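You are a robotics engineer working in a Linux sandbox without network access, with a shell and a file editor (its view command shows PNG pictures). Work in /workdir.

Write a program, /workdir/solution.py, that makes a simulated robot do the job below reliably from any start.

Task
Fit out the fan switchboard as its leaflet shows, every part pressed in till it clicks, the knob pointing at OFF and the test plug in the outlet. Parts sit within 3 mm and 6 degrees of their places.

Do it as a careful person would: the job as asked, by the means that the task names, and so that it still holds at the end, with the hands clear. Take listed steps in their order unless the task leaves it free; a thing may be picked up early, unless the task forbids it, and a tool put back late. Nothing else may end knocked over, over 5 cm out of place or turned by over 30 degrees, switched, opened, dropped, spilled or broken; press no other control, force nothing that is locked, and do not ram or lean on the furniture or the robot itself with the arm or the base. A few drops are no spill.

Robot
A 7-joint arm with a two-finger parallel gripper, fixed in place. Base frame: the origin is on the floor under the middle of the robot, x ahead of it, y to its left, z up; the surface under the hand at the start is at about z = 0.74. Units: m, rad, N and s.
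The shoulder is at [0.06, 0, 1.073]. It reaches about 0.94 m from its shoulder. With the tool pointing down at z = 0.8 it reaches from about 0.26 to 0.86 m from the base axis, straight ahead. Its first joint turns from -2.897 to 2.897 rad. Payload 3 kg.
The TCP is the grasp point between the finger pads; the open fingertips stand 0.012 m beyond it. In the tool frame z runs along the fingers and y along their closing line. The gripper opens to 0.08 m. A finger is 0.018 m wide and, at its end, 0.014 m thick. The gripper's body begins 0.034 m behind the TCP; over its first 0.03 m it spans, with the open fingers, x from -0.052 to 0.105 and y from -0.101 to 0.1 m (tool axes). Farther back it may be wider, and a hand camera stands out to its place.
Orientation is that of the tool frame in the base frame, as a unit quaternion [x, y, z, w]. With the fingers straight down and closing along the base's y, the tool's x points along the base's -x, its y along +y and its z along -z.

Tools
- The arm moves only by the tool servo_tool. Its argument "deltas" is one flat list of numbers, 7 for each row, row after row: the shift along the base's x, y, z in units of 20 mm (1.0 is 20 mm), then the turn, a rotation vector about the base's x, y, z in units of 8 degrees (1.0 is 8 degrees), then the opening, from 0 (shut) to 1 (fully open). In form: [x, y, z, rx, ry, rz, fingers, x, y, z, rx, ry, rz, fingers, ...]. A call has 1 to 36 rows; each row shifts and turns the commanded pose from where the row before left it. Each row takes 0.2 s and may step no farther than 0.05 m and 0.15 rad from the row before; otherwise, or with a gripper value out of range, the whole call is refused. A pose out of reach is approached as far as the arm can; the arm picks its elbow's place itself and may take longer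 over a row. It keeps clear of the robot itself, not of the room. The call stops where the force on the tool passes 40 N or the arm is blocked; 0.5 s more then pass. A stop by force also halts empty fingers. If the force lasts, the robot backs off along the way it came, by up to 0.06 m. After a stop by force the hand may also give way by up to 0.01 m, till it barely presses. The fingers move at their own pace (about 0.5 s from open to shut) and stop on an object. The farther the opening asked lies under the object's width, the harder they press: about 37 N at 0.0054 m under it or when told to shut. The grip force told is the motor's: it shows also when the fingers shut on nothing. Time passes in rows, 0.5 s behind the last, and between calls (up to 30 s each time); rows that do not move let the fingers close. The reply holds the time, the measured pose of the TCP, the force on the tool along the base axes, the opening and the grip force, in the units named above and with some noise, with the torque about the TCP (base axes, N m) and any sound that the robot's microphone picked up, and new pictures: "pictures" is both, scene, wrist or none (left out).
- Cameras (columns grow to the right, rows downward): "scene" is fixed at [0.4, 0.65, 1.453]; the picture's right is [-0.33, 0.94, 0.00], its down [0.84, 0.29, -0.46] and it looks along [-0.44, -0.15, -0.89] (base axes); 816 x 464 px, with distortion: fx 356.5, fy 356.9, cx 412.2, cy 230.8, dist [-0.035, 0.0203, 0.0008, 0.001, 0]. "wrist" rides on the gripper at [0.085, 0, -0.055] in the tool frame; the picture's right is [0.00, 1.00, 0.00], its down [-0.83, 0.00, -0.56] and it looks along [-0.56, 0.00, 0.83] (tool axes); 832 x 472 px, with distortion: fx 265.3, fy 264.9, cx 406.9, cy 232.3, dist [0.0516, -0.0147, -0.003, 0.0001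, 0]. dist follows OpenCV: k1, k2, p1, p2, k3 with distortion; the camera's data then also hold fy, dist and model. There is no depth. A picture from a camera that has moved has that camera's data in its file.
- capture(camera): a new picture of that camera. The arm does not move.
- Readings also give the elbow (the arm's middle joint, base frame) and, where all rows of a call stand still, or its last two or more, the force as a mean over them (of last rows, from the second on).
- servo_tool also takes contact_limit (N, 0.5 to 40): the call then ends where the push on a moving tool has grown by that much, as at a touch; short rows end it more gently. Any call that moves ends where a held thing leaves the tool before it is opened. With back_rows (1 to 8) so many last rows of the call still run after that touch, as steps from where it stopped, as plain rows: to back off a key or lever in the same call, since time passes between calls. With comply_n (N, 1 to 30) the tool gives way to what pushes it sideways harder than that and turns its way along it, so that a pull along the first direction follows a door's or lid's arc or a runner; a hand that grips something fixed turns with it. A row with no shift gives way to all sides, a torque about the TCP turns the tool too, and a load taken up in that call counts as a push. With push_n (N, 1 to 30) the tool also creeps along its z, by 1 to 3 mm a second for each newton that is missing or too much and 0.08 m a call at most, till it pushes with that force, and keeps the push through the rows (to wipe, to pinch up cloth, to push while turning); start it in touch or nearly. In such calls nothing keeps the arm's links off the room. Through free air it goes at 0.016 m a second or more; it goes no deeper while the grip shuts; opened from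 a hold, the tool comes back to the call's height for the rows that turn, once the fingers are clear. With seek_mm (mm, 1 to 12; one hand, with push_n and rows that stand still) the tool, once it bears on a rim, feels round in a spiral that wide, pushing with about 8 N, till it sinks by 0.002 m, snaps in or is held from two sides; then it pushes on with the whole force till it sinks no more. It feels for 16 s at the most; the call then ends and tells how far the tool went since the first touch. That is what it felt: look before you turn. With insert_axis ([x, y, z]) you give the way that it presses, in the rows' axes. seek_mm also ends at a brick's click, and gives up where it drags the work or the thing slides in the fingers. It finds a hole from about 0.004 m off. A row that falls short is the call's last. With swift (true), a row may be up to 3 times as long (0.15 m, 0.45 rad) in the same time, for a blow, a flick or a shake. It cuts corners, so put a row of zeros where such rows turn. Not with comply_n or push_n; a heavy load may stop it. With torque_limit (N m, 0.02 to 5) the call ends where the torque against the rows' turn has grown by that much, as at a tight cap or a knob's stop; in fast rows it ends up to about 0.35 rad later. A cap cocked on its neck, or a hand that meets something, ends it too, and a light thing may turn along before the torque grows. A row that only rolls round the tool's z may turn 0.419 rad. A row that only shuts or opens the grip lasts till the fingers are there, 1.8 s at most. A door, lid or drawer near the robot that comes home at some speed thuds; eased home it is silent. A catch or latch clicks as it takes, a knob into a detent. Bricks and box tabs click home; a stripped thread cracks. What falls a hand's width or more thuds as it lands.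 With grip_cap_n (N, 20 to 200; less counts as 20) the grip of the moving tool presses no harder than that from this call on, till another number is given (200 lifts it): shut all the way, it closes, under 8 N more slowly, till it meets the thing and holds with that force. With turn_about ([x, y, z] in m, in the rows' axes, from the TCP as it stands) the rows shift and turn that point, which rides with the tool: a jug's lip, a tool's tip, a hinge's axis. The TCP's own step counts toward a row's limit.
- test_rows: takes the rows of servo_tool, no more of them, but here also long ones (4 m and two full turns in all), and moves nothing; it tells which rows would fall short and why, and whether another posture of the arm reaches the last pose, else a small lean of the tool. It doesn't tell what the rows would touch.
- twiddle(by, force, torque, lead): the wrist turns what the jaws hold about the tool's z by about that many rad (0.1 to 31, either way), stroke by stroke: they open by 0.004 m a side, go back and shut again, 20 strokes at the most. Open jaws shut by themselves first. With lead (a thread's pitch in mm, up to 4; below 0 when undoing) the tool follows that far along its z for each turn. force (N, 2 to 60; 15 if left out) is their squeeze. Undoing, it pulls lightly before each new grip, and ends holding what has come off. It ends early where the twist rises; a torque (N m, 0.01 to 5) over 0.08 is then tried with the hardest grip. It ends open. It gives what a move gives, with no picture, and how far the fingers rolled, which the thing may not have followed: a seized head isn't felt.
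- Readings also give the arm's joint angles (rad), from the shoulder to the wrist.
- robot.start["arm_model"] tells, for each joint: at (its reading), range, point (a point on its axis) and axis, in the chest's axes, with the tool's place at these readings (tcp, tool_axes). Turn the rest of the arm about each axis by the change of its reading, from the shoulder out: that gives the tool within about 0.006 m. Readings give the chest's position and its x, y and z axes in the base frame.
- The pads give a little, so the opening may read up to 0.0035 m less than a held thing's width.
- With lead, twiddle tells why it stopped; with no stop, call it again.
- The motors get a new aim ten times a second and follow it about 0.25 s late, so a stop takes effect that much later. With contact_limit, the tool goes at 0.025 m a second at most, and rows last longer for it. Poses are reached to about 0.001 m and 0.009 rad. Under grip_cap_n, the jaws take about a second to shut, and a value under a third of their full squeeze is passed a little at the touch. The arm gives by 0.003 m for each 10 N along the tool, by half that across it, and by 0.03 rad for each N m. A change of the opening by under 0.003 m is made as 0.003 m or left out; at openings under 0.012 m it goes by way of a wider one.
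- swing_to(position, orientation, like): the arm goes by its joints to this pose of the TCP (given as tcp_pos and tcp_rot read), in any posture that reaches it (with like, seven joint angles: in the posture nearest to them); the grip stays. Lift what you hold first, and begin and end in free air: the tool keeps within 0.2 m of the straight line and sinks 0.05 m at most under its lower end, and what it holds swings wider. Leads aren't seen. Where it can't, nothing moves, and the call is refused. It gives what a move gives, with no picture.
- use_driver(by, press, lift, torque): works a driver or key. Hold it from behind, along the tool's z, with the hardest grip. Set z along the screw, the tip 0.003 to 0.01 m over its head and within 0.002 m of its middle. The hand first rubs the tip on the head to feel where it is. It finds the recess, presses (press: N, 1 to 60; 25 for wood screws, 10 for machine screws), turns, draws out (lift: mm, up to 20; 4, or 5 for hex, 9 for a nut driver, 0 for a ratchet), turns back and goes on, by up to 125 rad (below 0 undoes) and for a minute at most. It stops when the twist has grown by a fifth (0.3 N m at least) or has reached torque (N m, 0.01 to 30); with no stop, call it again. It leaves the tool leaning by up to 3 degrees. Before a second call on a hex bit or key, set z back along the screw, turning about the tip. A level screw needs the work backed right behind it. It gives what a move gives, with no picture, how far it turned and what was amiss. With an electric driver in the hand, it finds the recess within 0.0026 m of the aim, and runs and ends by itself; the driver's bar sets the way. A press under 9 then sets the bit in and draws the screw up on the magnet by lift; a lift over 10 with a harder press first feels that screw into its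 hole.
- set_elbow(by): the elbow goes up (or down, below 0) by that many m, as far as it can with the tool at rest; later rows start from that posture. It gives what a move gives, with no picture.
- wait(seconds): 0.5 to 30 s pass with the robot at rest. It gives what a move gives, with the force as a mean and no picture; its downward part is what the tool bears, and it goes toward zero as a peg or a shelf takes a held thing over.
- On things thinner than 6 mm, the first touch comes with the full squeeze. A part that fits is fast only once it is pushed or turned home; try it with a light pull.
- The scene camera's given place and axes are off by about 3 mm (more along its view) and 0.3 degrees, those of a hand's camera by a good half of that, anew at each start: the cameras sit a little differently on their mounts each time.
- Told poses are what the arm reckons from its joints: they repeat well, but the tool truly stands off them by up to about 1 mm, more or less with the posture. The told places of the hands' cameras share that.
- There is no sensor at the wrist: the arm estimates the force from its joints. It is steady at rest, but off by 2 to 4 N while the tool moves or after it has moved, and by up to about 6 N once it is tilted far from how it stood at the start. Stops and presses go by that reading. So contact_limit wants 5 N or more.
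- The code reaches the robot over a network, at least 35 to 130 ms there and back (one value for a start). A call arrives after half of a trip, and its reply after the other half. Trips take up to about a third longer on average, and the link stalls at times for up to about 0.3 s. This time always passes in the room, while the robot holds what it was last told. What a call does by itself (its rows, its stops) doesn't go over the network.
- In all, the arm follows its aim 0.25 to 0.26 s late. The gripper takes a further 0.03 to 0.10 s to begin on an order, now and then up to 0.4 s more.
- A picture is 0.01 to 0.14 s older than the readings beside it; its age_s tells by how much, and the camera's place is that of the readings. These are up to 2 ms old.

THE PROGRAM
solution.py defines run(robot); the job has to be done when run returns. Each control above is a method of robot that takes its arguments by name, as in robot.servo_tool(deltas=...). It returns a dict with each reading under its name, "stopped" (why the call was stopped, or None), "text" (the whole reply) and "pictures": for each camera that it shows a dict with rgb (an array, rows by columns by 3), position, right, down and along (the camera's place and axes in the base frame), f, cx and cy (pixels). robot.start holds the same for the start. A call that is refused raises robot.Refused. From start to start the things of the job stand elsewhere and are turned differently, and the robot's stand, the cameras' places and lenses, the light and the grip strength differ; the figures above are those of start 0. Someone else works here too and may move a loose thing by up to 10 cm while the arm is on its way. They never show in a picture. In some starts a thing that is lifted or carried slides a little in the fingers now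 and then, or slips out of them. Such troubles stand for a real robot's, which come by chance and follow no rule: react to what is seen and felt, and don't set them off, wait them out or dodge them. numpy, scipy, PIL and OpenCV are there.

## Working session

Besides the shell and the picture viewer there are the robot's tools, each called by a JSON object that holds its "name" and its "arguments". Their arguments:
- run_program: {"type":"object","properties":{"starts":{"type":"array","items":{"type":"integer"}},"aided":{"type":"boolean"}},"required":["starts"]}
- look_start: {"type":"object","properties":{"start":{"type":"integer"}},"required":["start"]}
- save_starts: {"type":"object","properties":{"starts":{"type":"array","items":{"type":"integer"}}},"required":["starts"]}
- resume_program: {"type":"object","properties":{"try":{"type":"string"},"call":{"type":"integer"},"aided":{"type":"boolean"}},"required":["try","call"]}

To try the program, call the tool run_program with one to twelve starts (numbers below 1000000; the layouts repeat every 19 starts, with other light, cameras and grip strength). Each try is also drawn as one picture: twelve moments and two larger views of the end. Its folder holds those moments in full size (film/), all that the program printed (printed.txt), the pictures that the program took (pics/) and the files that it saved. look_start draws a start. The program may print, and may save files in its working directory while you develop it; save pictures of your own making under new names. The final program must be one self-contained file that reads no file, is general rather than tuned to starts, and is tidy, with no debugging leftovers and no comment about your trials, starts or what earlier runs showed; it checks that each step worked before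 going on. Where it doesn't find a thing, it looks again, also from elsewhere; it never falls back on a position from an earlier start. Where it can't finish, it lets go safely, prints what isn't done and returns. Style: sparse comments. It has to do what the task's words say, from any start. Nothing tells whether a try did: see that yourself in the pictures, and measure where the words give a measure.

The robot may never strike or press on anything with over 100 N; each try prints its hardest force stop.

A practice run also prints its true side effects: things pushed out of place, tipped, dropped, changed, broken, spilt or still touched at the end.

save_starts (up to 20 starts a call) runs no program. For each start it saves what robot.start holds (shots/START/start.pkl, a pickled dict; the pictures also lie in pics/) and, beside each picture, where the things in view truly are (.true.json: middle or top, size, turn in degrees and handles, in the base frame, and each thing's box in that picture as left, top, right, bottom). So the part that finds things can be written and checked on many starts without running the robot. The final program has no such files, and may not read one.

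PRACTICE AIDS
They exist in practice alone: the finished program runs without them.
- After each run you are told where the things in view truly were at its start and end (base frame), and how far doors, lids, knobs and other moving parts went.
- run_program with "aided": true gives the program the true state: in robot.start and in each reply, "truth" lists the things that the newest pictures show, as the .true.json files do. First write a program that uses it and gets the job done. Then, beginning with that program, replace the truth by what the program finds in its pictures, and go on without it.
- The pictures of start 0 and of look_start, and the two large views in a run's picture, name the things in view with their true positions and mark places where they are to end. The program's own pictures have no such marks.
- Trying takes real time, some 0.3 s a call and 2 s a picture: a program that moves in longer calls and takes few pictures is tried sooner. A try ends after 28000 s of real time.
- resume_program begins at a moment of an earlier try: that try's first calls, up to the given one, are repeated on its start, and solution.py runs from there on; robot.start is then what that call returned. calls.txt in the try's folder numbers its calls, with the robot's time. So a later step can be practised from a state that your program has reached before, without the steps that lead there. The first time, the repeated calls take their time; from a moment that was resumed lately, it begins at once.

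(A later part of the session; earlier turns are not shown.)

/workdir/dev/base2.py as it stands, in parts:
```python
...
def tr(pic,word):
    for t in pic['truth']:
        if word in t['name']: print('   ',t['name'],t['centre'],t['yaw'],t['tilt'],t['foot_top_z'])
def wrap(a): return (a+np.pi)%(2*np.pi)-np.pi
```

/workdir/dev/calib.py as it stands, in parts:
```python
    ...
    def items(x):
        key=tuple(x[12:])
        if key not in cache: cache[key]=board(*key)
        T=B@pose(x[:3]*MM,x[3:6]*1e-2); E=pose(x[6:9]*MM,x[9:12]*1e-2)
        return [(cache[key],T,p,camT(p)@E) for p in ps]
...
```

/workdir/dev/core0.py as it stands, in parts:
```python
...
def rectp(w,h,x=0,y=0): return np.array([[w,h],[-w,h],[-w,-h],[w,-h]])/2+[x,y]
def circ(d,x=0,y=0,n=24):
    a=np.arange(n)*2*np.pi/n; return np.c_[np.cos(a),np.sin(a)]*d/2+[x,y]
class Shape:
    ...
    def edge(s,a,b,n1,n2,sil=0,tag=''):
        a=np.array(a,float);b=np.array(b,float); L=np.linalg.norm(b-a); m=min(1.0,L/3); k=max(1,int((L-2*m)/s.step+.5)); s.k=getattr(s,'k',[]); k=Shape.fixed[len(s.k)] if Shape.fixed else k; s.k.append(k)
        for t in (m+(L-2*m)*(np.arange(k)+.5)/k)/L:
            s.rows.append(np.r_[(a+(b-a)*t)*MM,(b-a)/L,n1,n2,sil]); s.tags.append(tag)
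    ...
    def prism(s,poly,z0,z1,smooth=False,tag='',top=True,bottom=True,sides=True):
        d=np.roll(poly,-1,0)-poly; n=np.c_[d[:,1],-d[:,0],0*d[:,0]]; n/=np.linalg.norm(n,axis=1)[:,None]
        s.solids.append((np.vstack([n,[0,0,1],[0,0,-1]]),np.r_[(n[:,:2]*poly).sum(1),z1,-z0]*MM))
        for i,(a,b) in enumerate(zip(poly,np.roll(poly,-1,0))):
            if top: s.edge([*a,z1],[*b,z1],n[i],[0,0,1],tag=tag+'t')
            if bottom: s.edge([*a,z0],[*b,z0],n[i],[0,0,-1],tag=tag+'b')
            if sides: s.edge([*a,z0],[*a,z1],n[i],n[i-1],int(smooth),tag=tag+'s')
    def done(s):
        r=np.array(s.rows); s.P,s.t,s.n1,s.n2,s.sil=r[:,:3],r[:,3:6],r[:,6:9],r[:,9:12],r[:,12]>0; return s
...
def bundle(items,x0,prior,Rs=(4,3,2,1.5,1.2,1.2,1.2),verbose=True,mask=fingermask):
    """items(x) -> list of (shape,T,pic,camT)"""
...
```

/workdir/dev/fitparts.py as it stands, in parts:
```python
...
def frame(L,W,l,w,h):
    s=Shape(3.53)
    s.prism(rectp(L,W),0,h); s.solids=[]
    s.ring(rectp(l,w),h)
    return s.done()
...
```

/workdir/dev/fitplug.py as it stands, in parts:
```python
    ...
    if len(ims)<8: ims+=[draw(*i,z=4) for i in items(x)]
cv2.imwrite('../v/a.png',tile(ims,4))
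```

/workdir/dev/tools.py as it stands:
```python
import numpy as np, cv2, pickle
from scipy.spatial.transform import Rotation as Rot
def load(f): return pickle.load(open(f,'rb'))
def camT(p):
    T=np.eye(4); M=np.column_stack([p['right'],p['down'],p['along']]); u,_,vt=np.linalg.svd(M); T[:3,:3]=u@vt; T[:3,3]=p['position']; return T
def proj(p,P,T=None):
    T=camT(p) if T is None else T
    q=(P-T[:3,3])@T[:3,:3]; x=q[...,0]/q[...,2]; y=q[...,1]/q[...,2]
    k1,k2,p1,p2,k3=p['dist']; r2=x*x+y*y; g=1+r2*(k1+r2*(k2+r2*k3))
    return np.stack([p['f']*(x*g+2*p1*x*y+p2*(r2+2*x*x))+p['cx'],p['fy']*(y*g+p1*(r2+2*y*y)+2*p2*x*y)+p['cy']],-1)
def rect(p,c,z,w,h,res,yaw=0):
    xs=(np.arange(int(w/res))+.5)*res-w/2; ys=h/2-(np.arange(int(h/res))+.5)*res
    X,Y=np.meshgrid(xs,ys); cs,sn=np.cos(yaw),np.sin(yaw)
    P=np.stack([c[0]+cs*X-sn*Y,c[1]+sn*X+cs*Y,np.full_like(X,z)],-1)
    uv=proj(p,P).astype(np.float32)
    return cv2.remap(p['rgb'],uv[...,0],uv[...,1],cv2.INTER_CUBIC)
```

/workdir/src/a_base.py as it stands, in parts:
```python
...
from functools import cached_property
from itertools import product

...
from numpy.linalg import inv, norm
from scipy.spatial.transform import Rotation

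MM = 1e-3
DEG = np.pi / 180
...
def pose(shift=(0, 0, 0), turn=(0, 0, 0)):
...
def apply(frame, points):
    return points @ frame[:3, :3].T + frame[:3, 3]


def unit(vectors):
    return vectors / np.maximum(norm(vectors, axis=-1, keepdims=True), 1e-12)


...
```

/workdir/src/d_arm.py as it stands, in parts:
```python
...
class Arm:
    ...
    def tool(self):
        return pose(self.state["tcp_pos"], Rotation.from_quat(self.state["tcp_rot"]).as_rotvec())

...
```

View /workdir/v/a.png

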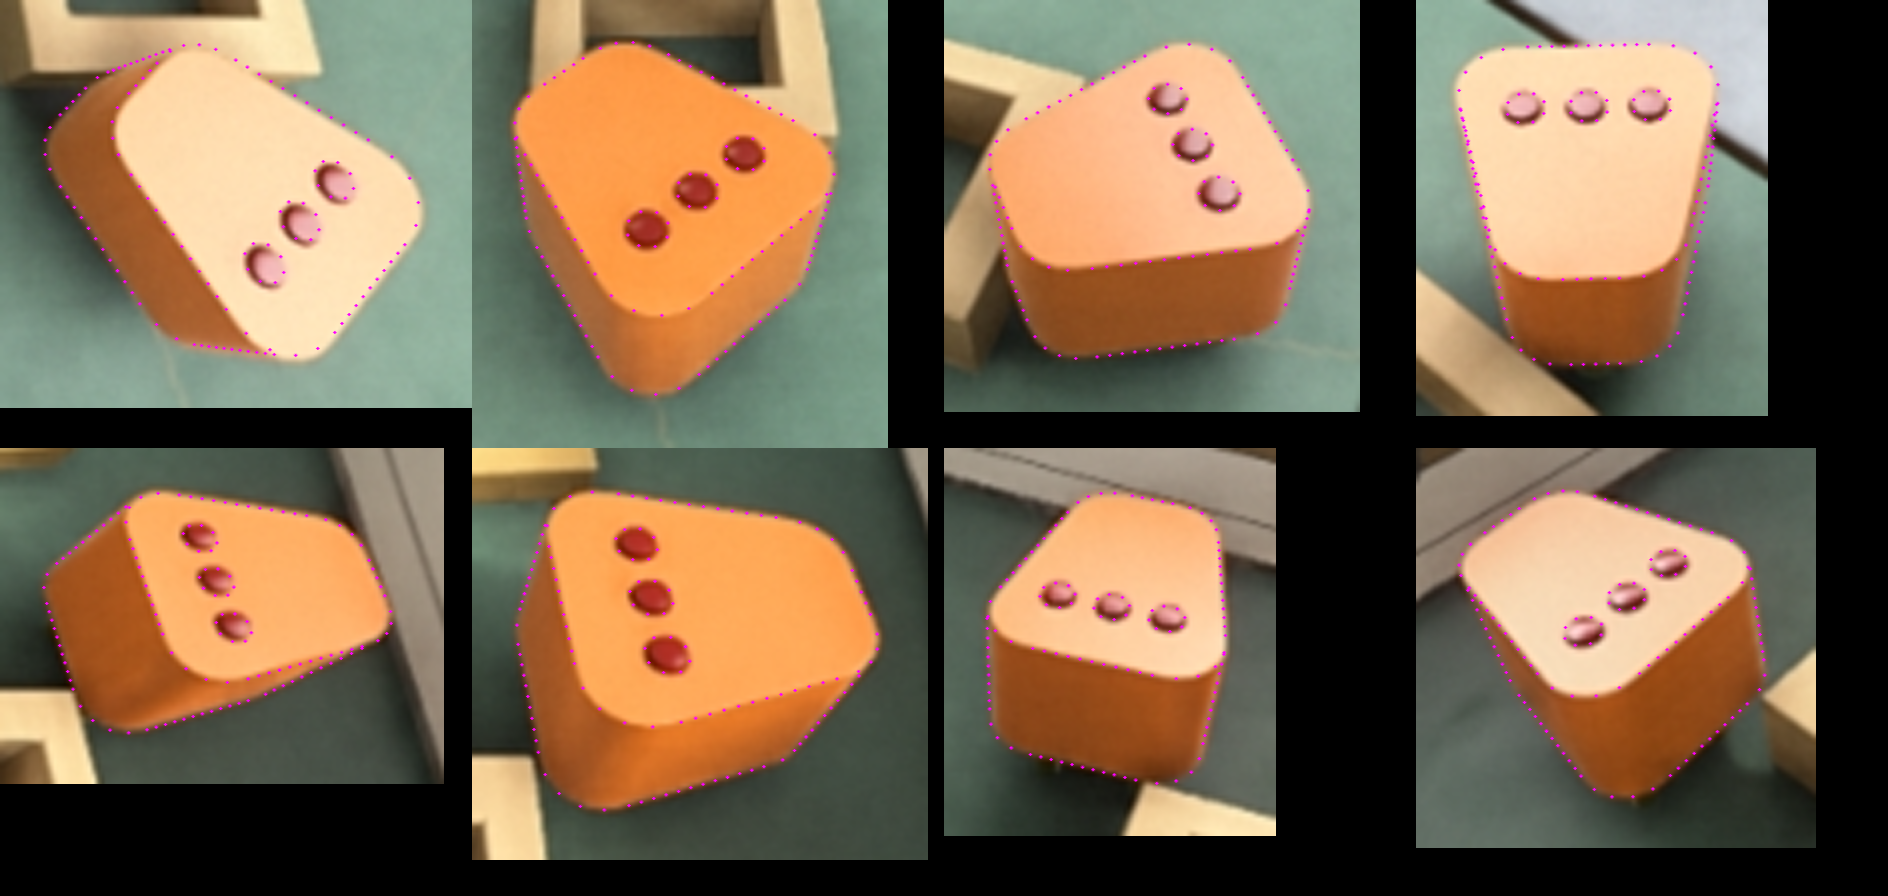

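```bash
cd /workdir
cat > src/b_shapes.py <<'E'


# ---------------------------------------------------------------- shapes (sizes in mm)

MAT, BLACK, GREY, WHITE, RED, ORANGE, YELLOW = range(7)


def box(width, depth, x=0, y=0):
    return np.array([[1, 1], [-1, 1], [-1, -1], [1, -1]]) * [width / 2, depth / 2] + [x, y]


def disc(size, x=0, y=0):
    angles = np.linspace(0, 2 * np.pi, 12 if size < 10 else 24, endpoint=False)
    return np.c_[np.cos(angles), np.sin(angles)] * size / 2 + [x, y]


def wrapped(*outlines):
    points = np.vstack(outlines)
    return points[ConvexHull(points).vertices]


def raised(points, height):
    return np.c_[points, np.full(len(points), height)] * MM


def side_normals(outline):
    along = unit(np.roll(outline, -1, 0) - outline)
    return np.c_[along[:, 1], -along[:, 0], np.zeros(len(outline))]


def within(outline, points):
    normals = side_normals(outline)[:, :2]
    return (points @ normals.T < (normals * outline).sum(1)).all(1)


def spaced(low, high, step):
    count = max(1, round((high - low) / step))
    return low + (high - low) * (np.arange(count) + 0.5) / count


def grid(*axes):
    return np.stack(np.meshgrid(*axes, indexing="ij"), -1)


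def filling(outline, step):
    low, high = outline.min(0), outline.max(0)
    points = grid(spaced(low[0], high[0], step), spaced(low[1], high[1], step)).reshape(-1, 2)
    return points[within(outline, points)]


@dataclass
class Shape:
    """Upright prisms (outline, bottom, top, colour) with flat marks (outline, height, tone)."""
    solids: list
    marks: list = field(default_factory=list)
    face: tuple = None
    turns: int = 1

    def joined(self, other, shift):
        x, y, z = shift / MM
        return Shape(self.solids + [(o + [x, y], low + z, top + z, colour)
                                    for o, low, top, colour in other.solids],
                     self.marks + [(o + [x, y], at + z, tone) for o, at, tone in other.marks])

    @cached_property
    def blocks(self):
        return [np.vstack([raised(o, low), raised(o, top)]) for o, low, top, _ in self.solids]

    @cached_property
    def corners(self):
        return np.vstack(self.blocks)

    @cached_property
    def middle(self):
        return (self.corners.min(0) + self.corners.max(0)) / 2

    @cached_property
    def radius(self):
        return norm(self.corners - self.middle, axis=1).max()

    @cached_property
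    def planes(self):
        normals, offsets = [], []
        for outline, low, top, _ in self.solids:
            sides = side_normals(outline)
            normals.append(np.vstack([sides, Z, -Z]))
            offsets.append(np.r_[(sides[:, :2] * outline).sum(1), top, -low] * MM)
        firsts = np.cumsum([0] + [len(n) for n in normals[:-1]])
        return np.vstack(normals), np.concatenate(offsets), firsts

    def holds(self, points):
        normals, offsets, firsts = self.planes
        return (np.maximum.reduceat(points @ normals.T - offsets, firsts, 1) < 0).any(1)

    def hides(self, points, eye):
        normals, offsets, firsts = self.planes
        rate = (eye - points) @ normals.T
        reach = (offsets - 0.1 * MM - points @ normals.T) / np.where(rate == 0, 1e-12, rate)
        enter = np.maximum.reduceat(np.where(rate < 0, reach, 0), firsts, 1)
        leave = np.minimum.reduceat(np.where(rate >= 0, reach, 1), firsts, 1)
        return (np.maximum(enter, 0) < np.minimum(leave, 1)).any(1)

    @cached_property
    def edges(self):
        """Points on the edges, their directions and the normals of the two faces."""
        lines = []
        for outline, low, top, _ in self.solids:
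            sides, under, over = side_normals(outline), raised(outline, low), raised(outline, top)
            lines += zip(over, np.roll(over, -1, 0), sides, repeat(Z))
            lines += zip(under, np.roll(under, -1, 0), sides, repeat(-Z))
            lines += zip(under, over, sides, np.roll(sides, 1, 0))
        for outline, height, tone in self.marks:
            if tone < 0:
                ring = raised(outline, height)
                lines += zip(ring, np.roll(ring, -1, 0), repeat(Z), repeat(Z))
        step = 1.5 * MM + self.radius / 60
        rows = np.array([[a + unit(b - a) * at, unit(b - a), first, second]
                         for a, b, first, second in lines for at in spaced(0, norm(b - a), step)])
        beside = [self.holds(rows[:, 0] + (rows[:, i] - rows[:, 5 - i] / 2) * 0.2 * MM)
                  for i in (2, 3)]
        upright = rows[:, 1, 2] != 0
        return rows[~np.where(upright, beside[0] | beside[1], beside[0])].transpose(1, 0, 2)

    @cached_property
    def skin(self):
        """Points spread evenly over the faces, with their normals and colours."""
        rows = []
        step = 2.5 * MM + self.radius / 12
        for outline, low, top, colour in self.solids:
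            for height, normal in ((top, Z), (low, -Z)):
                rows += [[*p, *normal, colour] for p in raised(filling(outline, step / MM), height)]
            along = np.roll(outline, -1, 0) - outline
            marks = np.r_[0, np.cumsum(norm(along, axis=1))]
            for at in spaced(0, marks[-1], step / MM):
                i = np.searchsorted(marks, at) - 1
                x, y = (outline[i] + unit(along[i]) * (at - marks[i])) * MM
                rows += [[x, y, z, *side_normals(outline)[i], colour]
                         for z in spaced(low * MM, top * MM, step)]
        rows = np.array(rows)
        rows = rows[~self.holds(rows[:, :3] + rows[:, 3:6] * 0.3 * MM)]
        return rows[:, :3], rows[:, 3:6], rows[:, 6].astype(int)

    @cached_property
    def pattern(self):
        """Points on the marked face, and whether each is lighter or darker than the rest."""
        outline, height = self.face
        points = filling(outline, 0.8)
        tones = sum(tone * within(mark, points) for mark, _, tone in self.marks)
        return raised(points, height), tones


def module(width, colour, *extras, **details):
    return Shape([(box(width - 2.5, 40), 0, 18, BLACK), (box(width, 45), 18, 29, colour), *extras],
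                 **details)


BAYS = ((-78.25, 19.5), (-56.25, 20), (-33.75, 20), (0, 42.5), (33.75, 20), (68.25, 41.5))
HOLES = ((7.5, 0, 13), (5.5, -9.5, -9), (5.5, 9.5, -9))
FIGURES = [box(4, 5, 16.5 * np.cos(a * DEG), 16.5 * np.sin(a * DEG)) for a in (18, -54, -126, 162)]

BOARD = Shape([(box(231, 91.5), -1, 0, GREY), (box(234.5, 94.5), -22, -1, WHITE),
               (box(234.5, 94.5), -32, -22, BLACK), (box(270.5, 113), -39.5, -32, YELLOW)],
              [(box(width, 41, x), 0, -1) for x, width in BAYS], face=(box(170, 8), 0), turns=2)
FUSE = module(22, BLACK, (disc(14), 29, 36, BLACK))
LAMP = module(22, RED, (box(15, 30), 29, 31, RED))
SWITCH = module(22, WHITE, (box(18, 36), 29, 32.5, WHITE))
REGULATOR = module(44.5, GREY, (disc(6), 29, 39, GREY), face=(box(41, 41), 29), turns=4,
                   marks=[(outline, 29, 1) for outline in FIGURES + [box(12, 5, 0, 16.5)]])
OUTLET = module(44.5, WHITE, face=(box(38, 38), 29), turns=4,
                marks=[(disc(*hole), 29, -1) for hole in HOLES])
FRAME = Shape([(outline, 0, 10, YELLOW) for side in (-1, 1) for outline in
               (box(235, 24.15, 0, side * 35.425), box(26.75, 46.7, side * 104.125))])
KNOB = Shape([(disc(24), 0, 17.5, WHITE)], [(box(2.5, 9, 0, 6), 17.5, -1)],
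             face=(disc(21), 17.5), turns=72)
PLUG = Shape([(wrapped(*(disc(16, *at) for at in ((11, -12), (-11, -12), (5, 12), (-5, 12)))),
               16, 42, ORANGE), *((disc(size - 1, x, y), 1, 16, YELLOW) for size, x, y in HOLES)],
             [(disc(6, x, -8), 42.5, -1) for x in (-9, 0, 9)], face=(box(24, 30), 42.5))


def finger_blocks(gap):
    """The corners of each finger's pad and link, in the tool's frame."""
    pad = [(y, z) for y in (0, 14) for z in (-6, 12)]
    link = [(8, -6), (14, -6), (13, -22), (27, -22), (13, -40), (27, -40)]
    return [np.array([(x, side * (y + gap / 2 / MM), z) for y, z in profile for x in (-9.5, 9.5)])
            * MM for profile in (pad, link) for side in (-1, 1)]
E
python3 - <<'E'
s=open('/workdir/src/a_base.py').read()
s=s.replace("from itertools import product","from itertools import product, repeat").replace("from scipy.spatial.transform","from scipy.spatial import ConvexHull\nfrom scipy.spatial.transform")
open('/workdir/src/a_base.py','w').write(s)
E
cat > src/c_vision.py <<'E'


# ---------------------------------------------------------------- vision

def sample(image, pixels, method=cv2.INTER_LINEAR):
    pixels = pixels.astype(np.float32)
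    return cv2.remap(image, pixels[..., 0], pixels[..., 1], method, borderMode=cv2.BORDER_REPLICATE)


class View:
    """A picture of the hand's camera with the distortion taken out."""

    def __init__(self, picture, tool, opening, mount):
        self.told = pose(picture["position"], Rotation.from_matrix(
            np.column_stack([picture[k] for k in ("right", "down", "along")])).as_rotvec())
        self.tool, self.mount = tool, mount
        self.lens = np.array([[picture["f"], 0, picture["cx"]],
                              [0, picture.get("fy", picture["f"]), picture["cy"]], [0, 0, 1]])
        rgb = np.asarray(picture["rgb"], np.float32)
        self.size = np.array(rgb.shape[1::-1])
        source = np.dstack(cv2.initUndistortRectifyMap(
            self.lens, np.array(picture.get("dist", [0.0] * 5)), None, self.lens,
            tuple(self.size), cv2.CV_32FC1))
        self.rgb = sample(rgb, source, cv2.INTER_CUBIC).clip(0, 255)
        self.tones = cv2.GaussianBlur(100 * np.log(self.rgb + 40), (0, 0), 0.5)
        self.inside = ((source > 3) & (source < self.size - [4, 9])).all(-1)
        self.fingers = [apply(tool, block) for block in finger_blocks(opening)]

    @property
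    def camera(self):
        return self.told @ self.mount

    @property
    def eye(self):
        return self.camera[:3, 3]

    def pixels(self, seen):
        return (seen / np.maximum(seen[..., 2:], 1e-3)) @ self.lens[:2].T

    def project(self, points):
        return self.pixels(apply(inv(self.camera), points))

    def cover(self, blocks, margin):
        mask = np.zeros(self.inside.shape, np.uint8)
        for block in blocks:
            outline = self.project(block).clip(-2000, 3000).round().astype(np.int32)
            cv2.fillConvexPoly(mask, cv2.convexHull(outline), 1)
        return cv2.dilate(mask, np.ones((2 * margin + 1,) * 2)) > 0

    @cached_property
    def usable(self):
        usable = self.inside & ~self.cover(self.fingers, 3 if self.mount[:3, 3].any() else 8)
        usable[[0, -1]] = usable[:, [0, -1]] = False
        return usable

    def cells(self, pixels):
        cells = (pixels + 0.5).clip(0, self.size - 1).astype(int)
        return cells[..., 1], cells[..., 0]

    def shows(self, points):
        return self.usable[self.cells(self.project(points))]

    def nearest_edges(self, pixels, across, reach):
        """How far across each point the best edge lies, and how sure it is."""
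        steps = np.arange(-reach - 1, reach + 1.01, 0.25)
        line = pixels[:, None] + steps[:, None] * across[:, None]
        along = (across[:, ::-1] * [-1.3, 1.3])[:, None]
        profile = sum(sample(self.tones, line + k * along, cv2.INTER_CUBIC) for k in (-1, 0, 1)) / 3
        slope = norm(profile[:, 4:] - profile[:, :-4], axis=2)
        before, here, after, steps = slope[:, :-2], slope[:, 1:-1], slope[:, 2:], steps[3:-3]
        merit = ((here >= before) & (here > after)) * np.sqrt(here) * np.exp(
            -0.5 * (steps / (0.6 * reach)) ** 2)
        best = np.arange(len(merit)), merit.argmax(1)
        bend = np.minimum((before - 2 * here + after)[best], -1e-6)
        offset = steps[best[1]] + 0.25 * np.clip((before - after)[best] / bend / 2, -0.5, 0.5)
        return offset, (merit[best] > 0) * np.clip((here[best] - 2) / 10, 0, 1)


def visible_edges(shape, place, view, others):
    points, along, first, second = shape.edges
    eye = apply(inv(place), view.eye)
    sight = unit(eye - points)
    facing, other_facing = (sight * first).sum(1), (sight * second).sum(1)
    rounded = ((first * second).sum(1) > 0.8) & (along[:, 2] != 0)
    seen = np.where(rounded, facing * other_facing < 0, np.maximum(facing, other_facing) > 0)
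    seen &= view.shows(apply(place, points))
    for thing, where in [(shape, place), *others]:
        seen[seen] = ~thing.hides(apply(inv(where) @ place, points[seen]),
                                  apply(inv(where), view.eye))
    return points[seen], along[seen]


def match_edges(shape, views, model, spread, others=(), reaches=(4, 3, 2, 1.5, 1.2)):
    """Finds the amounts for which model(amounts), a place and a camera mount, fits the edges.

    Also tells what share of the edges in view were found."""
    def drawn(amounts, view, points):
        place, mount = model(amounts)
        return view.pixels(apply(inv(view.told @ mount) @ place, points))

    amounts, agreement = np.zeros(len(spread)), 0.0
    for reach in reaches:
        placings = [model(amounts + step) for step in np.vstack([0 * spread, np.diag(spread) / 100])]
        misses, slopes, weights = [], [], []
        for view in views:
            points, along = visible_edges(shape, placings[0][0], view, others)
            if not len(points):
                continue
            frames = [inv(view.told @ mount) @ place for place, mount in placings]
            pixels = np.array([view.pixels(apply(frame, points)) for frame in frames])
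            along = unit(view.pixels(apply(frames[0], points + along * 1e-4)) - pixels[0])
            across = along[:, ::-1] * [-1, 1]
            miss, weight = view.nearest_edges(pixels[0], across, reach)
            misses.append(miss)
            weights.append(weight)
            slopes.append(100 * ((pixels[1:] - pixels[0]) * across).sum(2).T)
        if sum(map(len, misses)) < 15:
            return amounts, 0.0
        miss, slope, sure = map(np.concatenate, (misses, slopes, weights))
        step = np.zeros(len(spread))
        for _ in range(5):
            weighted = slope.T * sure / (1 + ((miss - slope @ step) / (0.3 * reach)) ** 2)
            step = np.linalg.solve(weighted @ slope + np.eye(len(step)),
                                   weighted @ miss - amounts / spread)
        amounts = amounts + step * spread
        agreement = np.mean((sure > 0.2) & (np.abs(miss - slope @ step) < 0.6))
    return amounts, agreement


def leeway(shift, turn):
    return np.r_[np.broadcast_to(shift, 3) * MM, np.broadcast_to(turn, 3) * DEG]


def displaced(place, amounts, about):
    return about @ pose(amounts[..., :3], amounts[..., 3:]) @ inv(about) @ place


def fit(shape, place, views, spread, others=(), about=None, **options):
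    """The place, within about that spread, at which the shape's edges fit the views."""
    about = pose(apply(place, shape.middle)) if about is None else about
    amounts, agreement = match_edges(
        shape, views, lambda a: (displaced(place, a, about), views[0].mount), spread, others,
        **options)
    return displaced(place, amounts, about), agreement
E
python3 - <<'E'
s=open('/workdir/src/c_vision.py').read()
a=s.index("    def drawn("); b=s.index("    amounts, agreement = np.zeros")
open('/workdir/src/c_vision.py','w').write(s[:a]+s[b:])
E
cat > dev/lib.py <<'E'
import glob,pickle,time,sys
for _f in sorted(glob.glob('/workdir/src/[a-z]_*.py')): exec(compile(open(_f).read(),_f,'exec'))
np.set_printoptions(precision=2,suppress=True,linewidth=170)
def load(f): return pickle.load(open(f,'rb'))
def mkview(f,mount=np.eye(4)):
    p=load(f); tool=p['tool'] if 'tool' in p else None
    if tool is None: tool=np.eye(4); tool[:3,:3]=p['R']; tool[:3,3]=p['tcp']
    v=View(p,tool,p['opening'],mount); v.truth=p.get('truth') or []; v.name=f.split('/')[-1]; return v
KINDS=dict(fuse=FUSE,lamp=LAMP,switch=SWITCH,regulator=REGULATOR,outlet=OUTLET,frame=FRAME,knob=KNOB,plug=PLUG)
def truths(views):
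    out=[]
    for v in views:
        for t in v.truth:
            k=[k for k in KINDS if k in t['name'] and 'leaflet' not in t['name']]
            if k and not any(o[0]==k[0] and norm(np.array(o[1]['centre'])-t['centre'])<.005 for o in out): out.append((k[0],t))
    return out
def draw(shape,place,view,z=4,pad=12,others=()):
    pts,_=visible_edges(shape,place,view,others)
    c=view.project(apply(place,shape.corners)); lo=np.clip(c.min(0).astype(int)-pad,0,view.size-9); hi=np.clip(c.max(0).astype(int)+pad,lo+8,view.size)
    im=cv2.resize(view.rgb[lo[1]:hi[1],lo[0]:hi[0],::-1].astype(np.uint8),None,fx=z,fy=z,interpolation=cv2.INTER_CUBIC)
    for u in (view.project(apply(place,pts))-lo+.5)*z-.5: cv2.circle(im,(int(u[0]*16),int(u[1]*16)),14,(255,0,255),-1,cv2.LINE_AA,4)
    return im[::-1,::-1]
def tile(ims,cols,f='/workdir/v/a.png',maxw=1700):
    h=max(i.shape[0] for i in ims); w=max(i.shape[1] for i in ims); rows=-(-len(ims)//cols)
    o=np.zeros((rows*h,cols*w,3),np.uint8)
    for k,i in enumerate(ims): o[k//cols*h:k//cols*h+i.shape[0],k%cols*w:k%cols*w+i.shape[1]]=i
    s=min(1,maxw/o.shape[1],1500/o.shape[0])
    cv2.imwrite(f,cv2.resize(o,None,fx=s,fy=s,interpolation=cv2.INTER_AREA))
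def err(a,b):
    d=inv(b)@a; return np.r_[d[:3,3]/MM,Rotation.from_matrix(d[:3,:3]).as_rotvec()/DEG]
E
cat > dev/label.py <<'E'
from lib import *
cal=load('calib.pkl'); out={}; zs={}; ims=[]
for k,s in [('board',BOARD),*KINDS.items()]: print(k,s.edges.shape[1],len(s.skin[0]),end='; ')
for n in range(19):
    B,E=cal[n]; t0=time.time()
    vs=[mkview(f'../data/{n}/{k}.pkl',E) for k in ['s1','s2','s3','s4','s5','s6','plug0','plug1','plug2']]
    a,ag=match_edges(BOARD,vs[:6],lambda a:(B@pose(a[:3],a[3:6]),E@pose(a[6:9],a[9:])),np.r_[leeway(3,[.3,.3,2]),leeway(2,.3)])
    B=B@pose(a[:3],a[3:6]); E=E@pose(a[6:9],a[9:])
    for v in vs: v.mount=E
    things=[]
    for k,t in truths(vs):
        s=KINDS[k]; T=pose([*t['centre'][:2],.74],Z*t['yaw']*DEG)
        if t['tilt']>20: continue
        P,g=fit(s,T,vs,leeway(2,3 if t['tilt']==0 else 8),[(BOARD,B)]); things.append((k,P))
        if t['tilt']==0: zs.setdefault(k,[]).append(np.r_[err(P,T),(P[2,3]-B[2,3])/MM,g])
        if n==6 : ims+=[draw(s,P,v,3 if k!='frame' else 1) for v in sorted(vs,key=lambda v:norm(v.eye-P[:3,3])+(not v.shows(P[:3,3])))[:2]]
    out[n]=(B,E,things); zs.setdefault('board',[]).append(np.r_[a[:3]/MM,Rotation.from_matrix(B[:3,:3]).as_euler('xyz')[:2]/DEG,0,(B[2,3]-.78)/MM,ag])
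pickle.dump(out,open('label.pkl','wb')); print(time.time()-t0)
for k,z in zs.items(): print(k,np.median(z,0),np.std(z,0),np.min(z,0)[-1].round(2))
tile(ims,6)
E
cd dev; python3 label.py
```

```text
board 1618 472; fuse 460 246; lamp 412 260; switch 432 258; regulator 468 283; outlet 420 276; frame 636 261; knob 348 164; plug 852 252; 1.199646234512329
fuse [ -0.2    0.22  -0.65   0.03   0.3    0.06 -39.67   0.58] [1.01 0.86 0.66 0.61 0.45 0.44 0.48 0.05] 0.47
lamp [ -0.07   0.3   -0.44  -0.    -0.11   0.2  -39.48   0.62] [1.02 0.87 0.81 0.51 0.76 0.6  0.32 0.06] 0.5
switch [  0.11   0.17  -0.41   0.01  -0.15  -0.06 -39.43   0.64] [1.12 0.78 0.8  0.59 1.05 0.4  0.39 0.06] 0.54
regulator [ -0.1    0.06  -0.2    0.16  -0.19   0.18 -39.4    0.64] [0.79 0.77 0.84 0.48 0.55 0.32 0.29 0.06] 0.54
outlet [ -0.07  -0.02  -0.72  -0.18  -0.33   0.1  -39.74   0.73] [1.07 0.8  0.89 0.84 0.5  0.29 0.27 0.1 ] 0.53
frame [ -0.64   0.35  -1.83   0.05  -0.08   0.09 -40.79   0.7 ] [0.98 0.74 0.92 0.15 0.11 0.24 0.28 0.07] 0.52
knob [ -0.3    0.13  -1.74   0.52   0.18  -0.4  -40.72   0.67] [1.06 1.12 0.78 1.59 1.49 2.3  0.44 0.06] 0.54
board [-0.03  0.    0.1  -0.   -0.06  0.   -1.11  0.78] [0.08 0.07 0.85 0.14 0.07 0.   0.83 0.04] 0.67
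plug [ -0.27  -0.57   0.76  -0.05  -0.09  -0.01 -38.46   0.69] [0.73 0.61 0.62 0.34 0.22 0.38 0.67 0.06] 0.59
```

View /workdir/v/a.png

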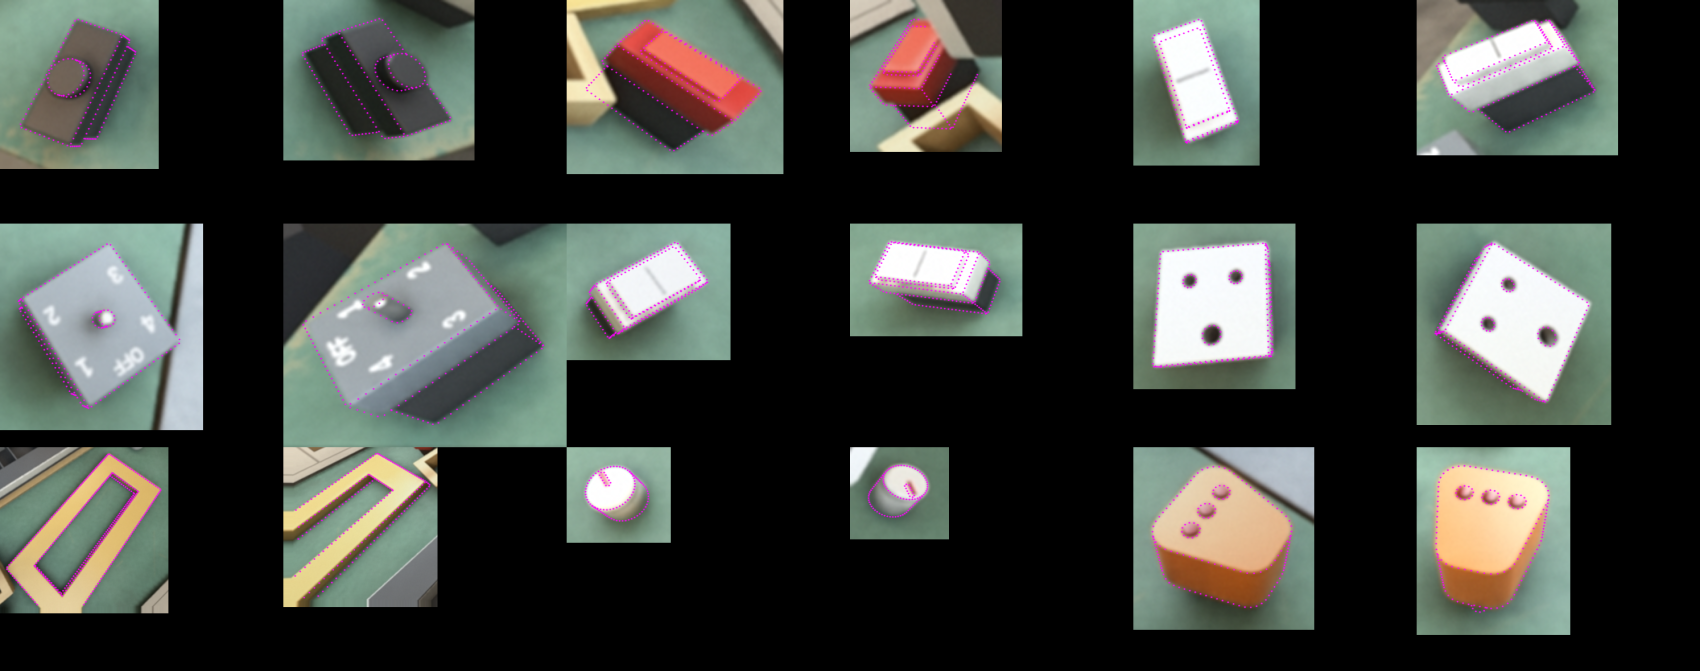

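```bash
cd /workdir/dev; cat > fitdims.py <<'E'
from core0 import *
np.set_printoptions(precision=2,suppress=True,linewidth=170)
lab=load('label.pkl')
def frame(L,W,l,w,h):
    s=Shape(3.03)
    for e in (-1,1):
        s.prism(rectp(L,(W-w)/2,0,e*(W+w)/4),0,h,top=False,bottom=False,sides=False); s.prism(rectp((L-l)/2,w,e*(L+l)/4),0,h,top=False,bottom=False,sides=False)
    s.ring(rectp(L,W),h); s.ring(rectp(l,w),h); 
    for poly,sg in ((rectp(L,W),1),(rectp(l,w),-1)):
        d=np.roll(poly,-1,0)-poly; n=sg*np.c_[d[:,1],-d[:,0],0*d[:,0]]; n/=np.linalg.norm(n,axis=1)[:,None]
        for i,(a,b) in enumerate(zip(poly,np.roll(poly,-1,0))): s.edge([*a,0],[*b,0],n[i],[0,0,-1])
    return s.done()
def knob(d,h,mw,y0,y1,mz):
    s=Shape(1.53); s.prism(circ(d),0,h,smooth=True); s.ring(rectp(mw,y1-y0,0,(y0+y1)/2),h+mz); return s.done()
for kind,mk,s0 in (('frame',frame,[235,95,181.5,46.7,9.3]),('knob',knob,[24,16.7,2.5,1.5,10.5,.5])):
  Shape.fixed=None; Shape.fixed=mk(*s0).k; xs=[]
  for n in range(19):
    B,E,things=lab[n]; P=dict(things)[kind]
    ps=[load(f'../data/{n}/{k}.pkl') for k in ('s1','s2','s3','s4','s5','s6','plug0','plug2')]
    T=pose([*P[:2,3],B[2,3]-.0395],[0,0,np.arctan2(P[1,0],P[0,0])]); cache={}
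    def items(x):
        key=tuple(x[3:])
        if key not in cache: cache[key]=mk(*key)
        return [(cache[key],T@pose([x[0]*MM,x[1]*MM,0],[0,0,x[2]*1e-2]),p,camT(p)@E) for p in ps]
    x,obs=bundle(items,np.r_[0,0,0,s0],[3]*(3+len(s0)),Rs=(3,2,1.5,1.2,1.2),verbose=False); xs.append(x)
  print(kind,np.median(xs,0),np.std(xs,0))
for n in (1,):
  for t in load(f'../data/{n}/s1.pkl')['truth']: print(t['name'],t.get('size'),t.get('foot_top_z'))
E
python3 fitdims.py
cat > colours.py <<'E'
from lib import *
lab=load('label.pkl'); rows=[]; rng=np.random.default_rng(0)
for n in range(19):
    B,E,things=lab[n]; allt=[(BOARD,B)]+[(KINDS[k],P) for k,P in things]
    for k in ['s0','s1','s2','s3','s4','s5','s6','plug0','plug1']:
        v=mkview(f'../data/{n}/{k}.pkl',E); rgb=cv2.GaussianBlur(v.rgb,(0,0),.8)+6
        r,g,b=np.moveaxis(rgb,2,0); green=v.usable&(g>1.12*r)&(g>1.03*b)
        mat=np.median(rgb[green],0); f=np.log(rgb/mat)
        if k=='s1': print(n,mat,green.mean().round(2),end=' | ')
        for i,(s,P) in enumerate(allt):
            pts,nor,col=s.skin; w=apply(P,pts); ok=((unit(v.eye-w)*(nor@P[:3,:3].T)).sum(1)>.3)&v.shows(w)
            for s2,P2 in allt: ok[ok]=~s2.hides(apply(inv(P2),w[ok]),apply(inv(P2),v.eye))
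            if s is BOARD: ok&=~((abs(pts[:,0])<.092)&(abs(pts[:,1])<.024))
            rows+=[np.c_[f[v.cells(v.project(w[ok]))],col[ok],np.full(ok.sum(),i==0),np.full(ok.sum(),n)]]
        w=apply(B,np.c_[rng.uniform(-.24,.2,500),rng.uniform(-.19,.2,500),np.full(500,-.0395)]); c=v.cells(v.project(w))
        ok=v.usable[c]&~v.cover([apply(P,s.corners) for s,P in allt],3)[c]
        rows+=[np.c_[f[c][ok],np.zeros((ok.sum(),2)),np.full(ok.sum(),n)]]
rows=np.vstack(rows); np.save('colours.npy',rows)
cols=[(0,160,0),(0,0,0),(128,128,128),(255,160,0),(0,0,255),(0,140,255),(0,200,200)]
rows=rows[rng.permutation(len(rows))][:60000]
a=np.full((700,1600,3),255,np.uint8)
for r,g,b,c,*_ in rows:
    u,w,l=r-g,b-g,(r+g+b)/3
    cv2.circle(a,(int(150+u*330),int(150-w*400)),1,cols[int(c)],-1); cv2.circle(a,(int(950+u*330),int(280-l*200)),1,cols[int(c)],-1)
for u in np.arange(-.25,2,.25): cv2.putText(a,f'{u}',(int(150+u*330),690),0,.4,0); cv2.putText(a,f'{u}',(int(950+u*330),690),0,.4,0)
for u in np.arange(-2,1.5,.25): cv2.putText(a,f'{u}',(0,int(150-u*400)),0,.4,0); cv2.putText(a,f'{u}',(800,int(280-u*200)),0,.4,0)
cv2.imwrite('../v/a.png',a)
E
python3 colours.py
```

```text
frame [ -0.     0.    -0.02 235.1   95.12 181.63  46.84   8.51] [0.1  0.09 0.09 0.22 0.34 0.42 0.28 0.38]
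knob [-0.02 -0.02  0.18 24.46 15.97  2.08  1.15 10.15  1.32] [0.43 0.35 1.   0.14 0.44 0.22 0.15 0.78 0.31]
black fuse module [0.022, 0.045, 0.036] [0.74, 0.776]
red lamp module [0.022, 0.045, 0.031] [0.74, 0.771]
white switch module [0.022, 0.045, 0.032] [0.74, 0.772]
grey regulator module [0.044, 0.045, 0.039] [0.74, 0.779]
white switch module [0.022, 0.045, 0.032] [0.74, 0.772]
white outlet module [0.044, 0.045, 0.029] [0.74, 0.769]
cover frame [0.235, 0.095, 0.01] [0.74, 0.75]
speed knob [0.024, 0.024, 0.018] [0.74, 0.757]
orange test plug [0.038, 0.04, 0.043] [0.74, 0.783]
switchboard leaflet [0.42, 0.193, 0.265] [0.74, 1.005]
yellow scrap tray [0.13, 0.13, 0.025] [0.74, 0.765]
cracked impeller [0.089, 0.093, 0.032] [0.74, 0.772]
red t-shirt None None
0 [130.69 154.32 131.33] 0.38 | 1 [115.59 145.39 125.23] 0.4 | 2 [120.71 150.35 127.58] 0.38 | 3 [112.34 137.15 118.99] 0.39 | 4 [115.44 145.53 127.91] 0.39 | 5 [159.58 192.74 161.81] 0.38 | 6 [128.01 158.2  136.08] 0.38 | 7 [137.94 156.32 122.22] 0.25 | 8 [149.3  182.6  164.61] 0.38 | 9 [119.13 147.43 129.81] 0.36 | 10 [111.25 143.97 124.03] 0.4 | 11 [126.86 149.2  124.81] 0.37 | 12 [119.65 148.05 124.98] 0.39 | 13 [122.3  146.95 129.13] 0.39 | 14 [103.49 131.48 120.19] 0.38 | 15 [106.75 137.42 121.28] 0.41 | 16 [110.08 130.44 105.62] 0.34 | 17 [108.94 132.64 116.71] 0.39 | 18 [134.85 153.23 132.57] 0.22 | 
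```

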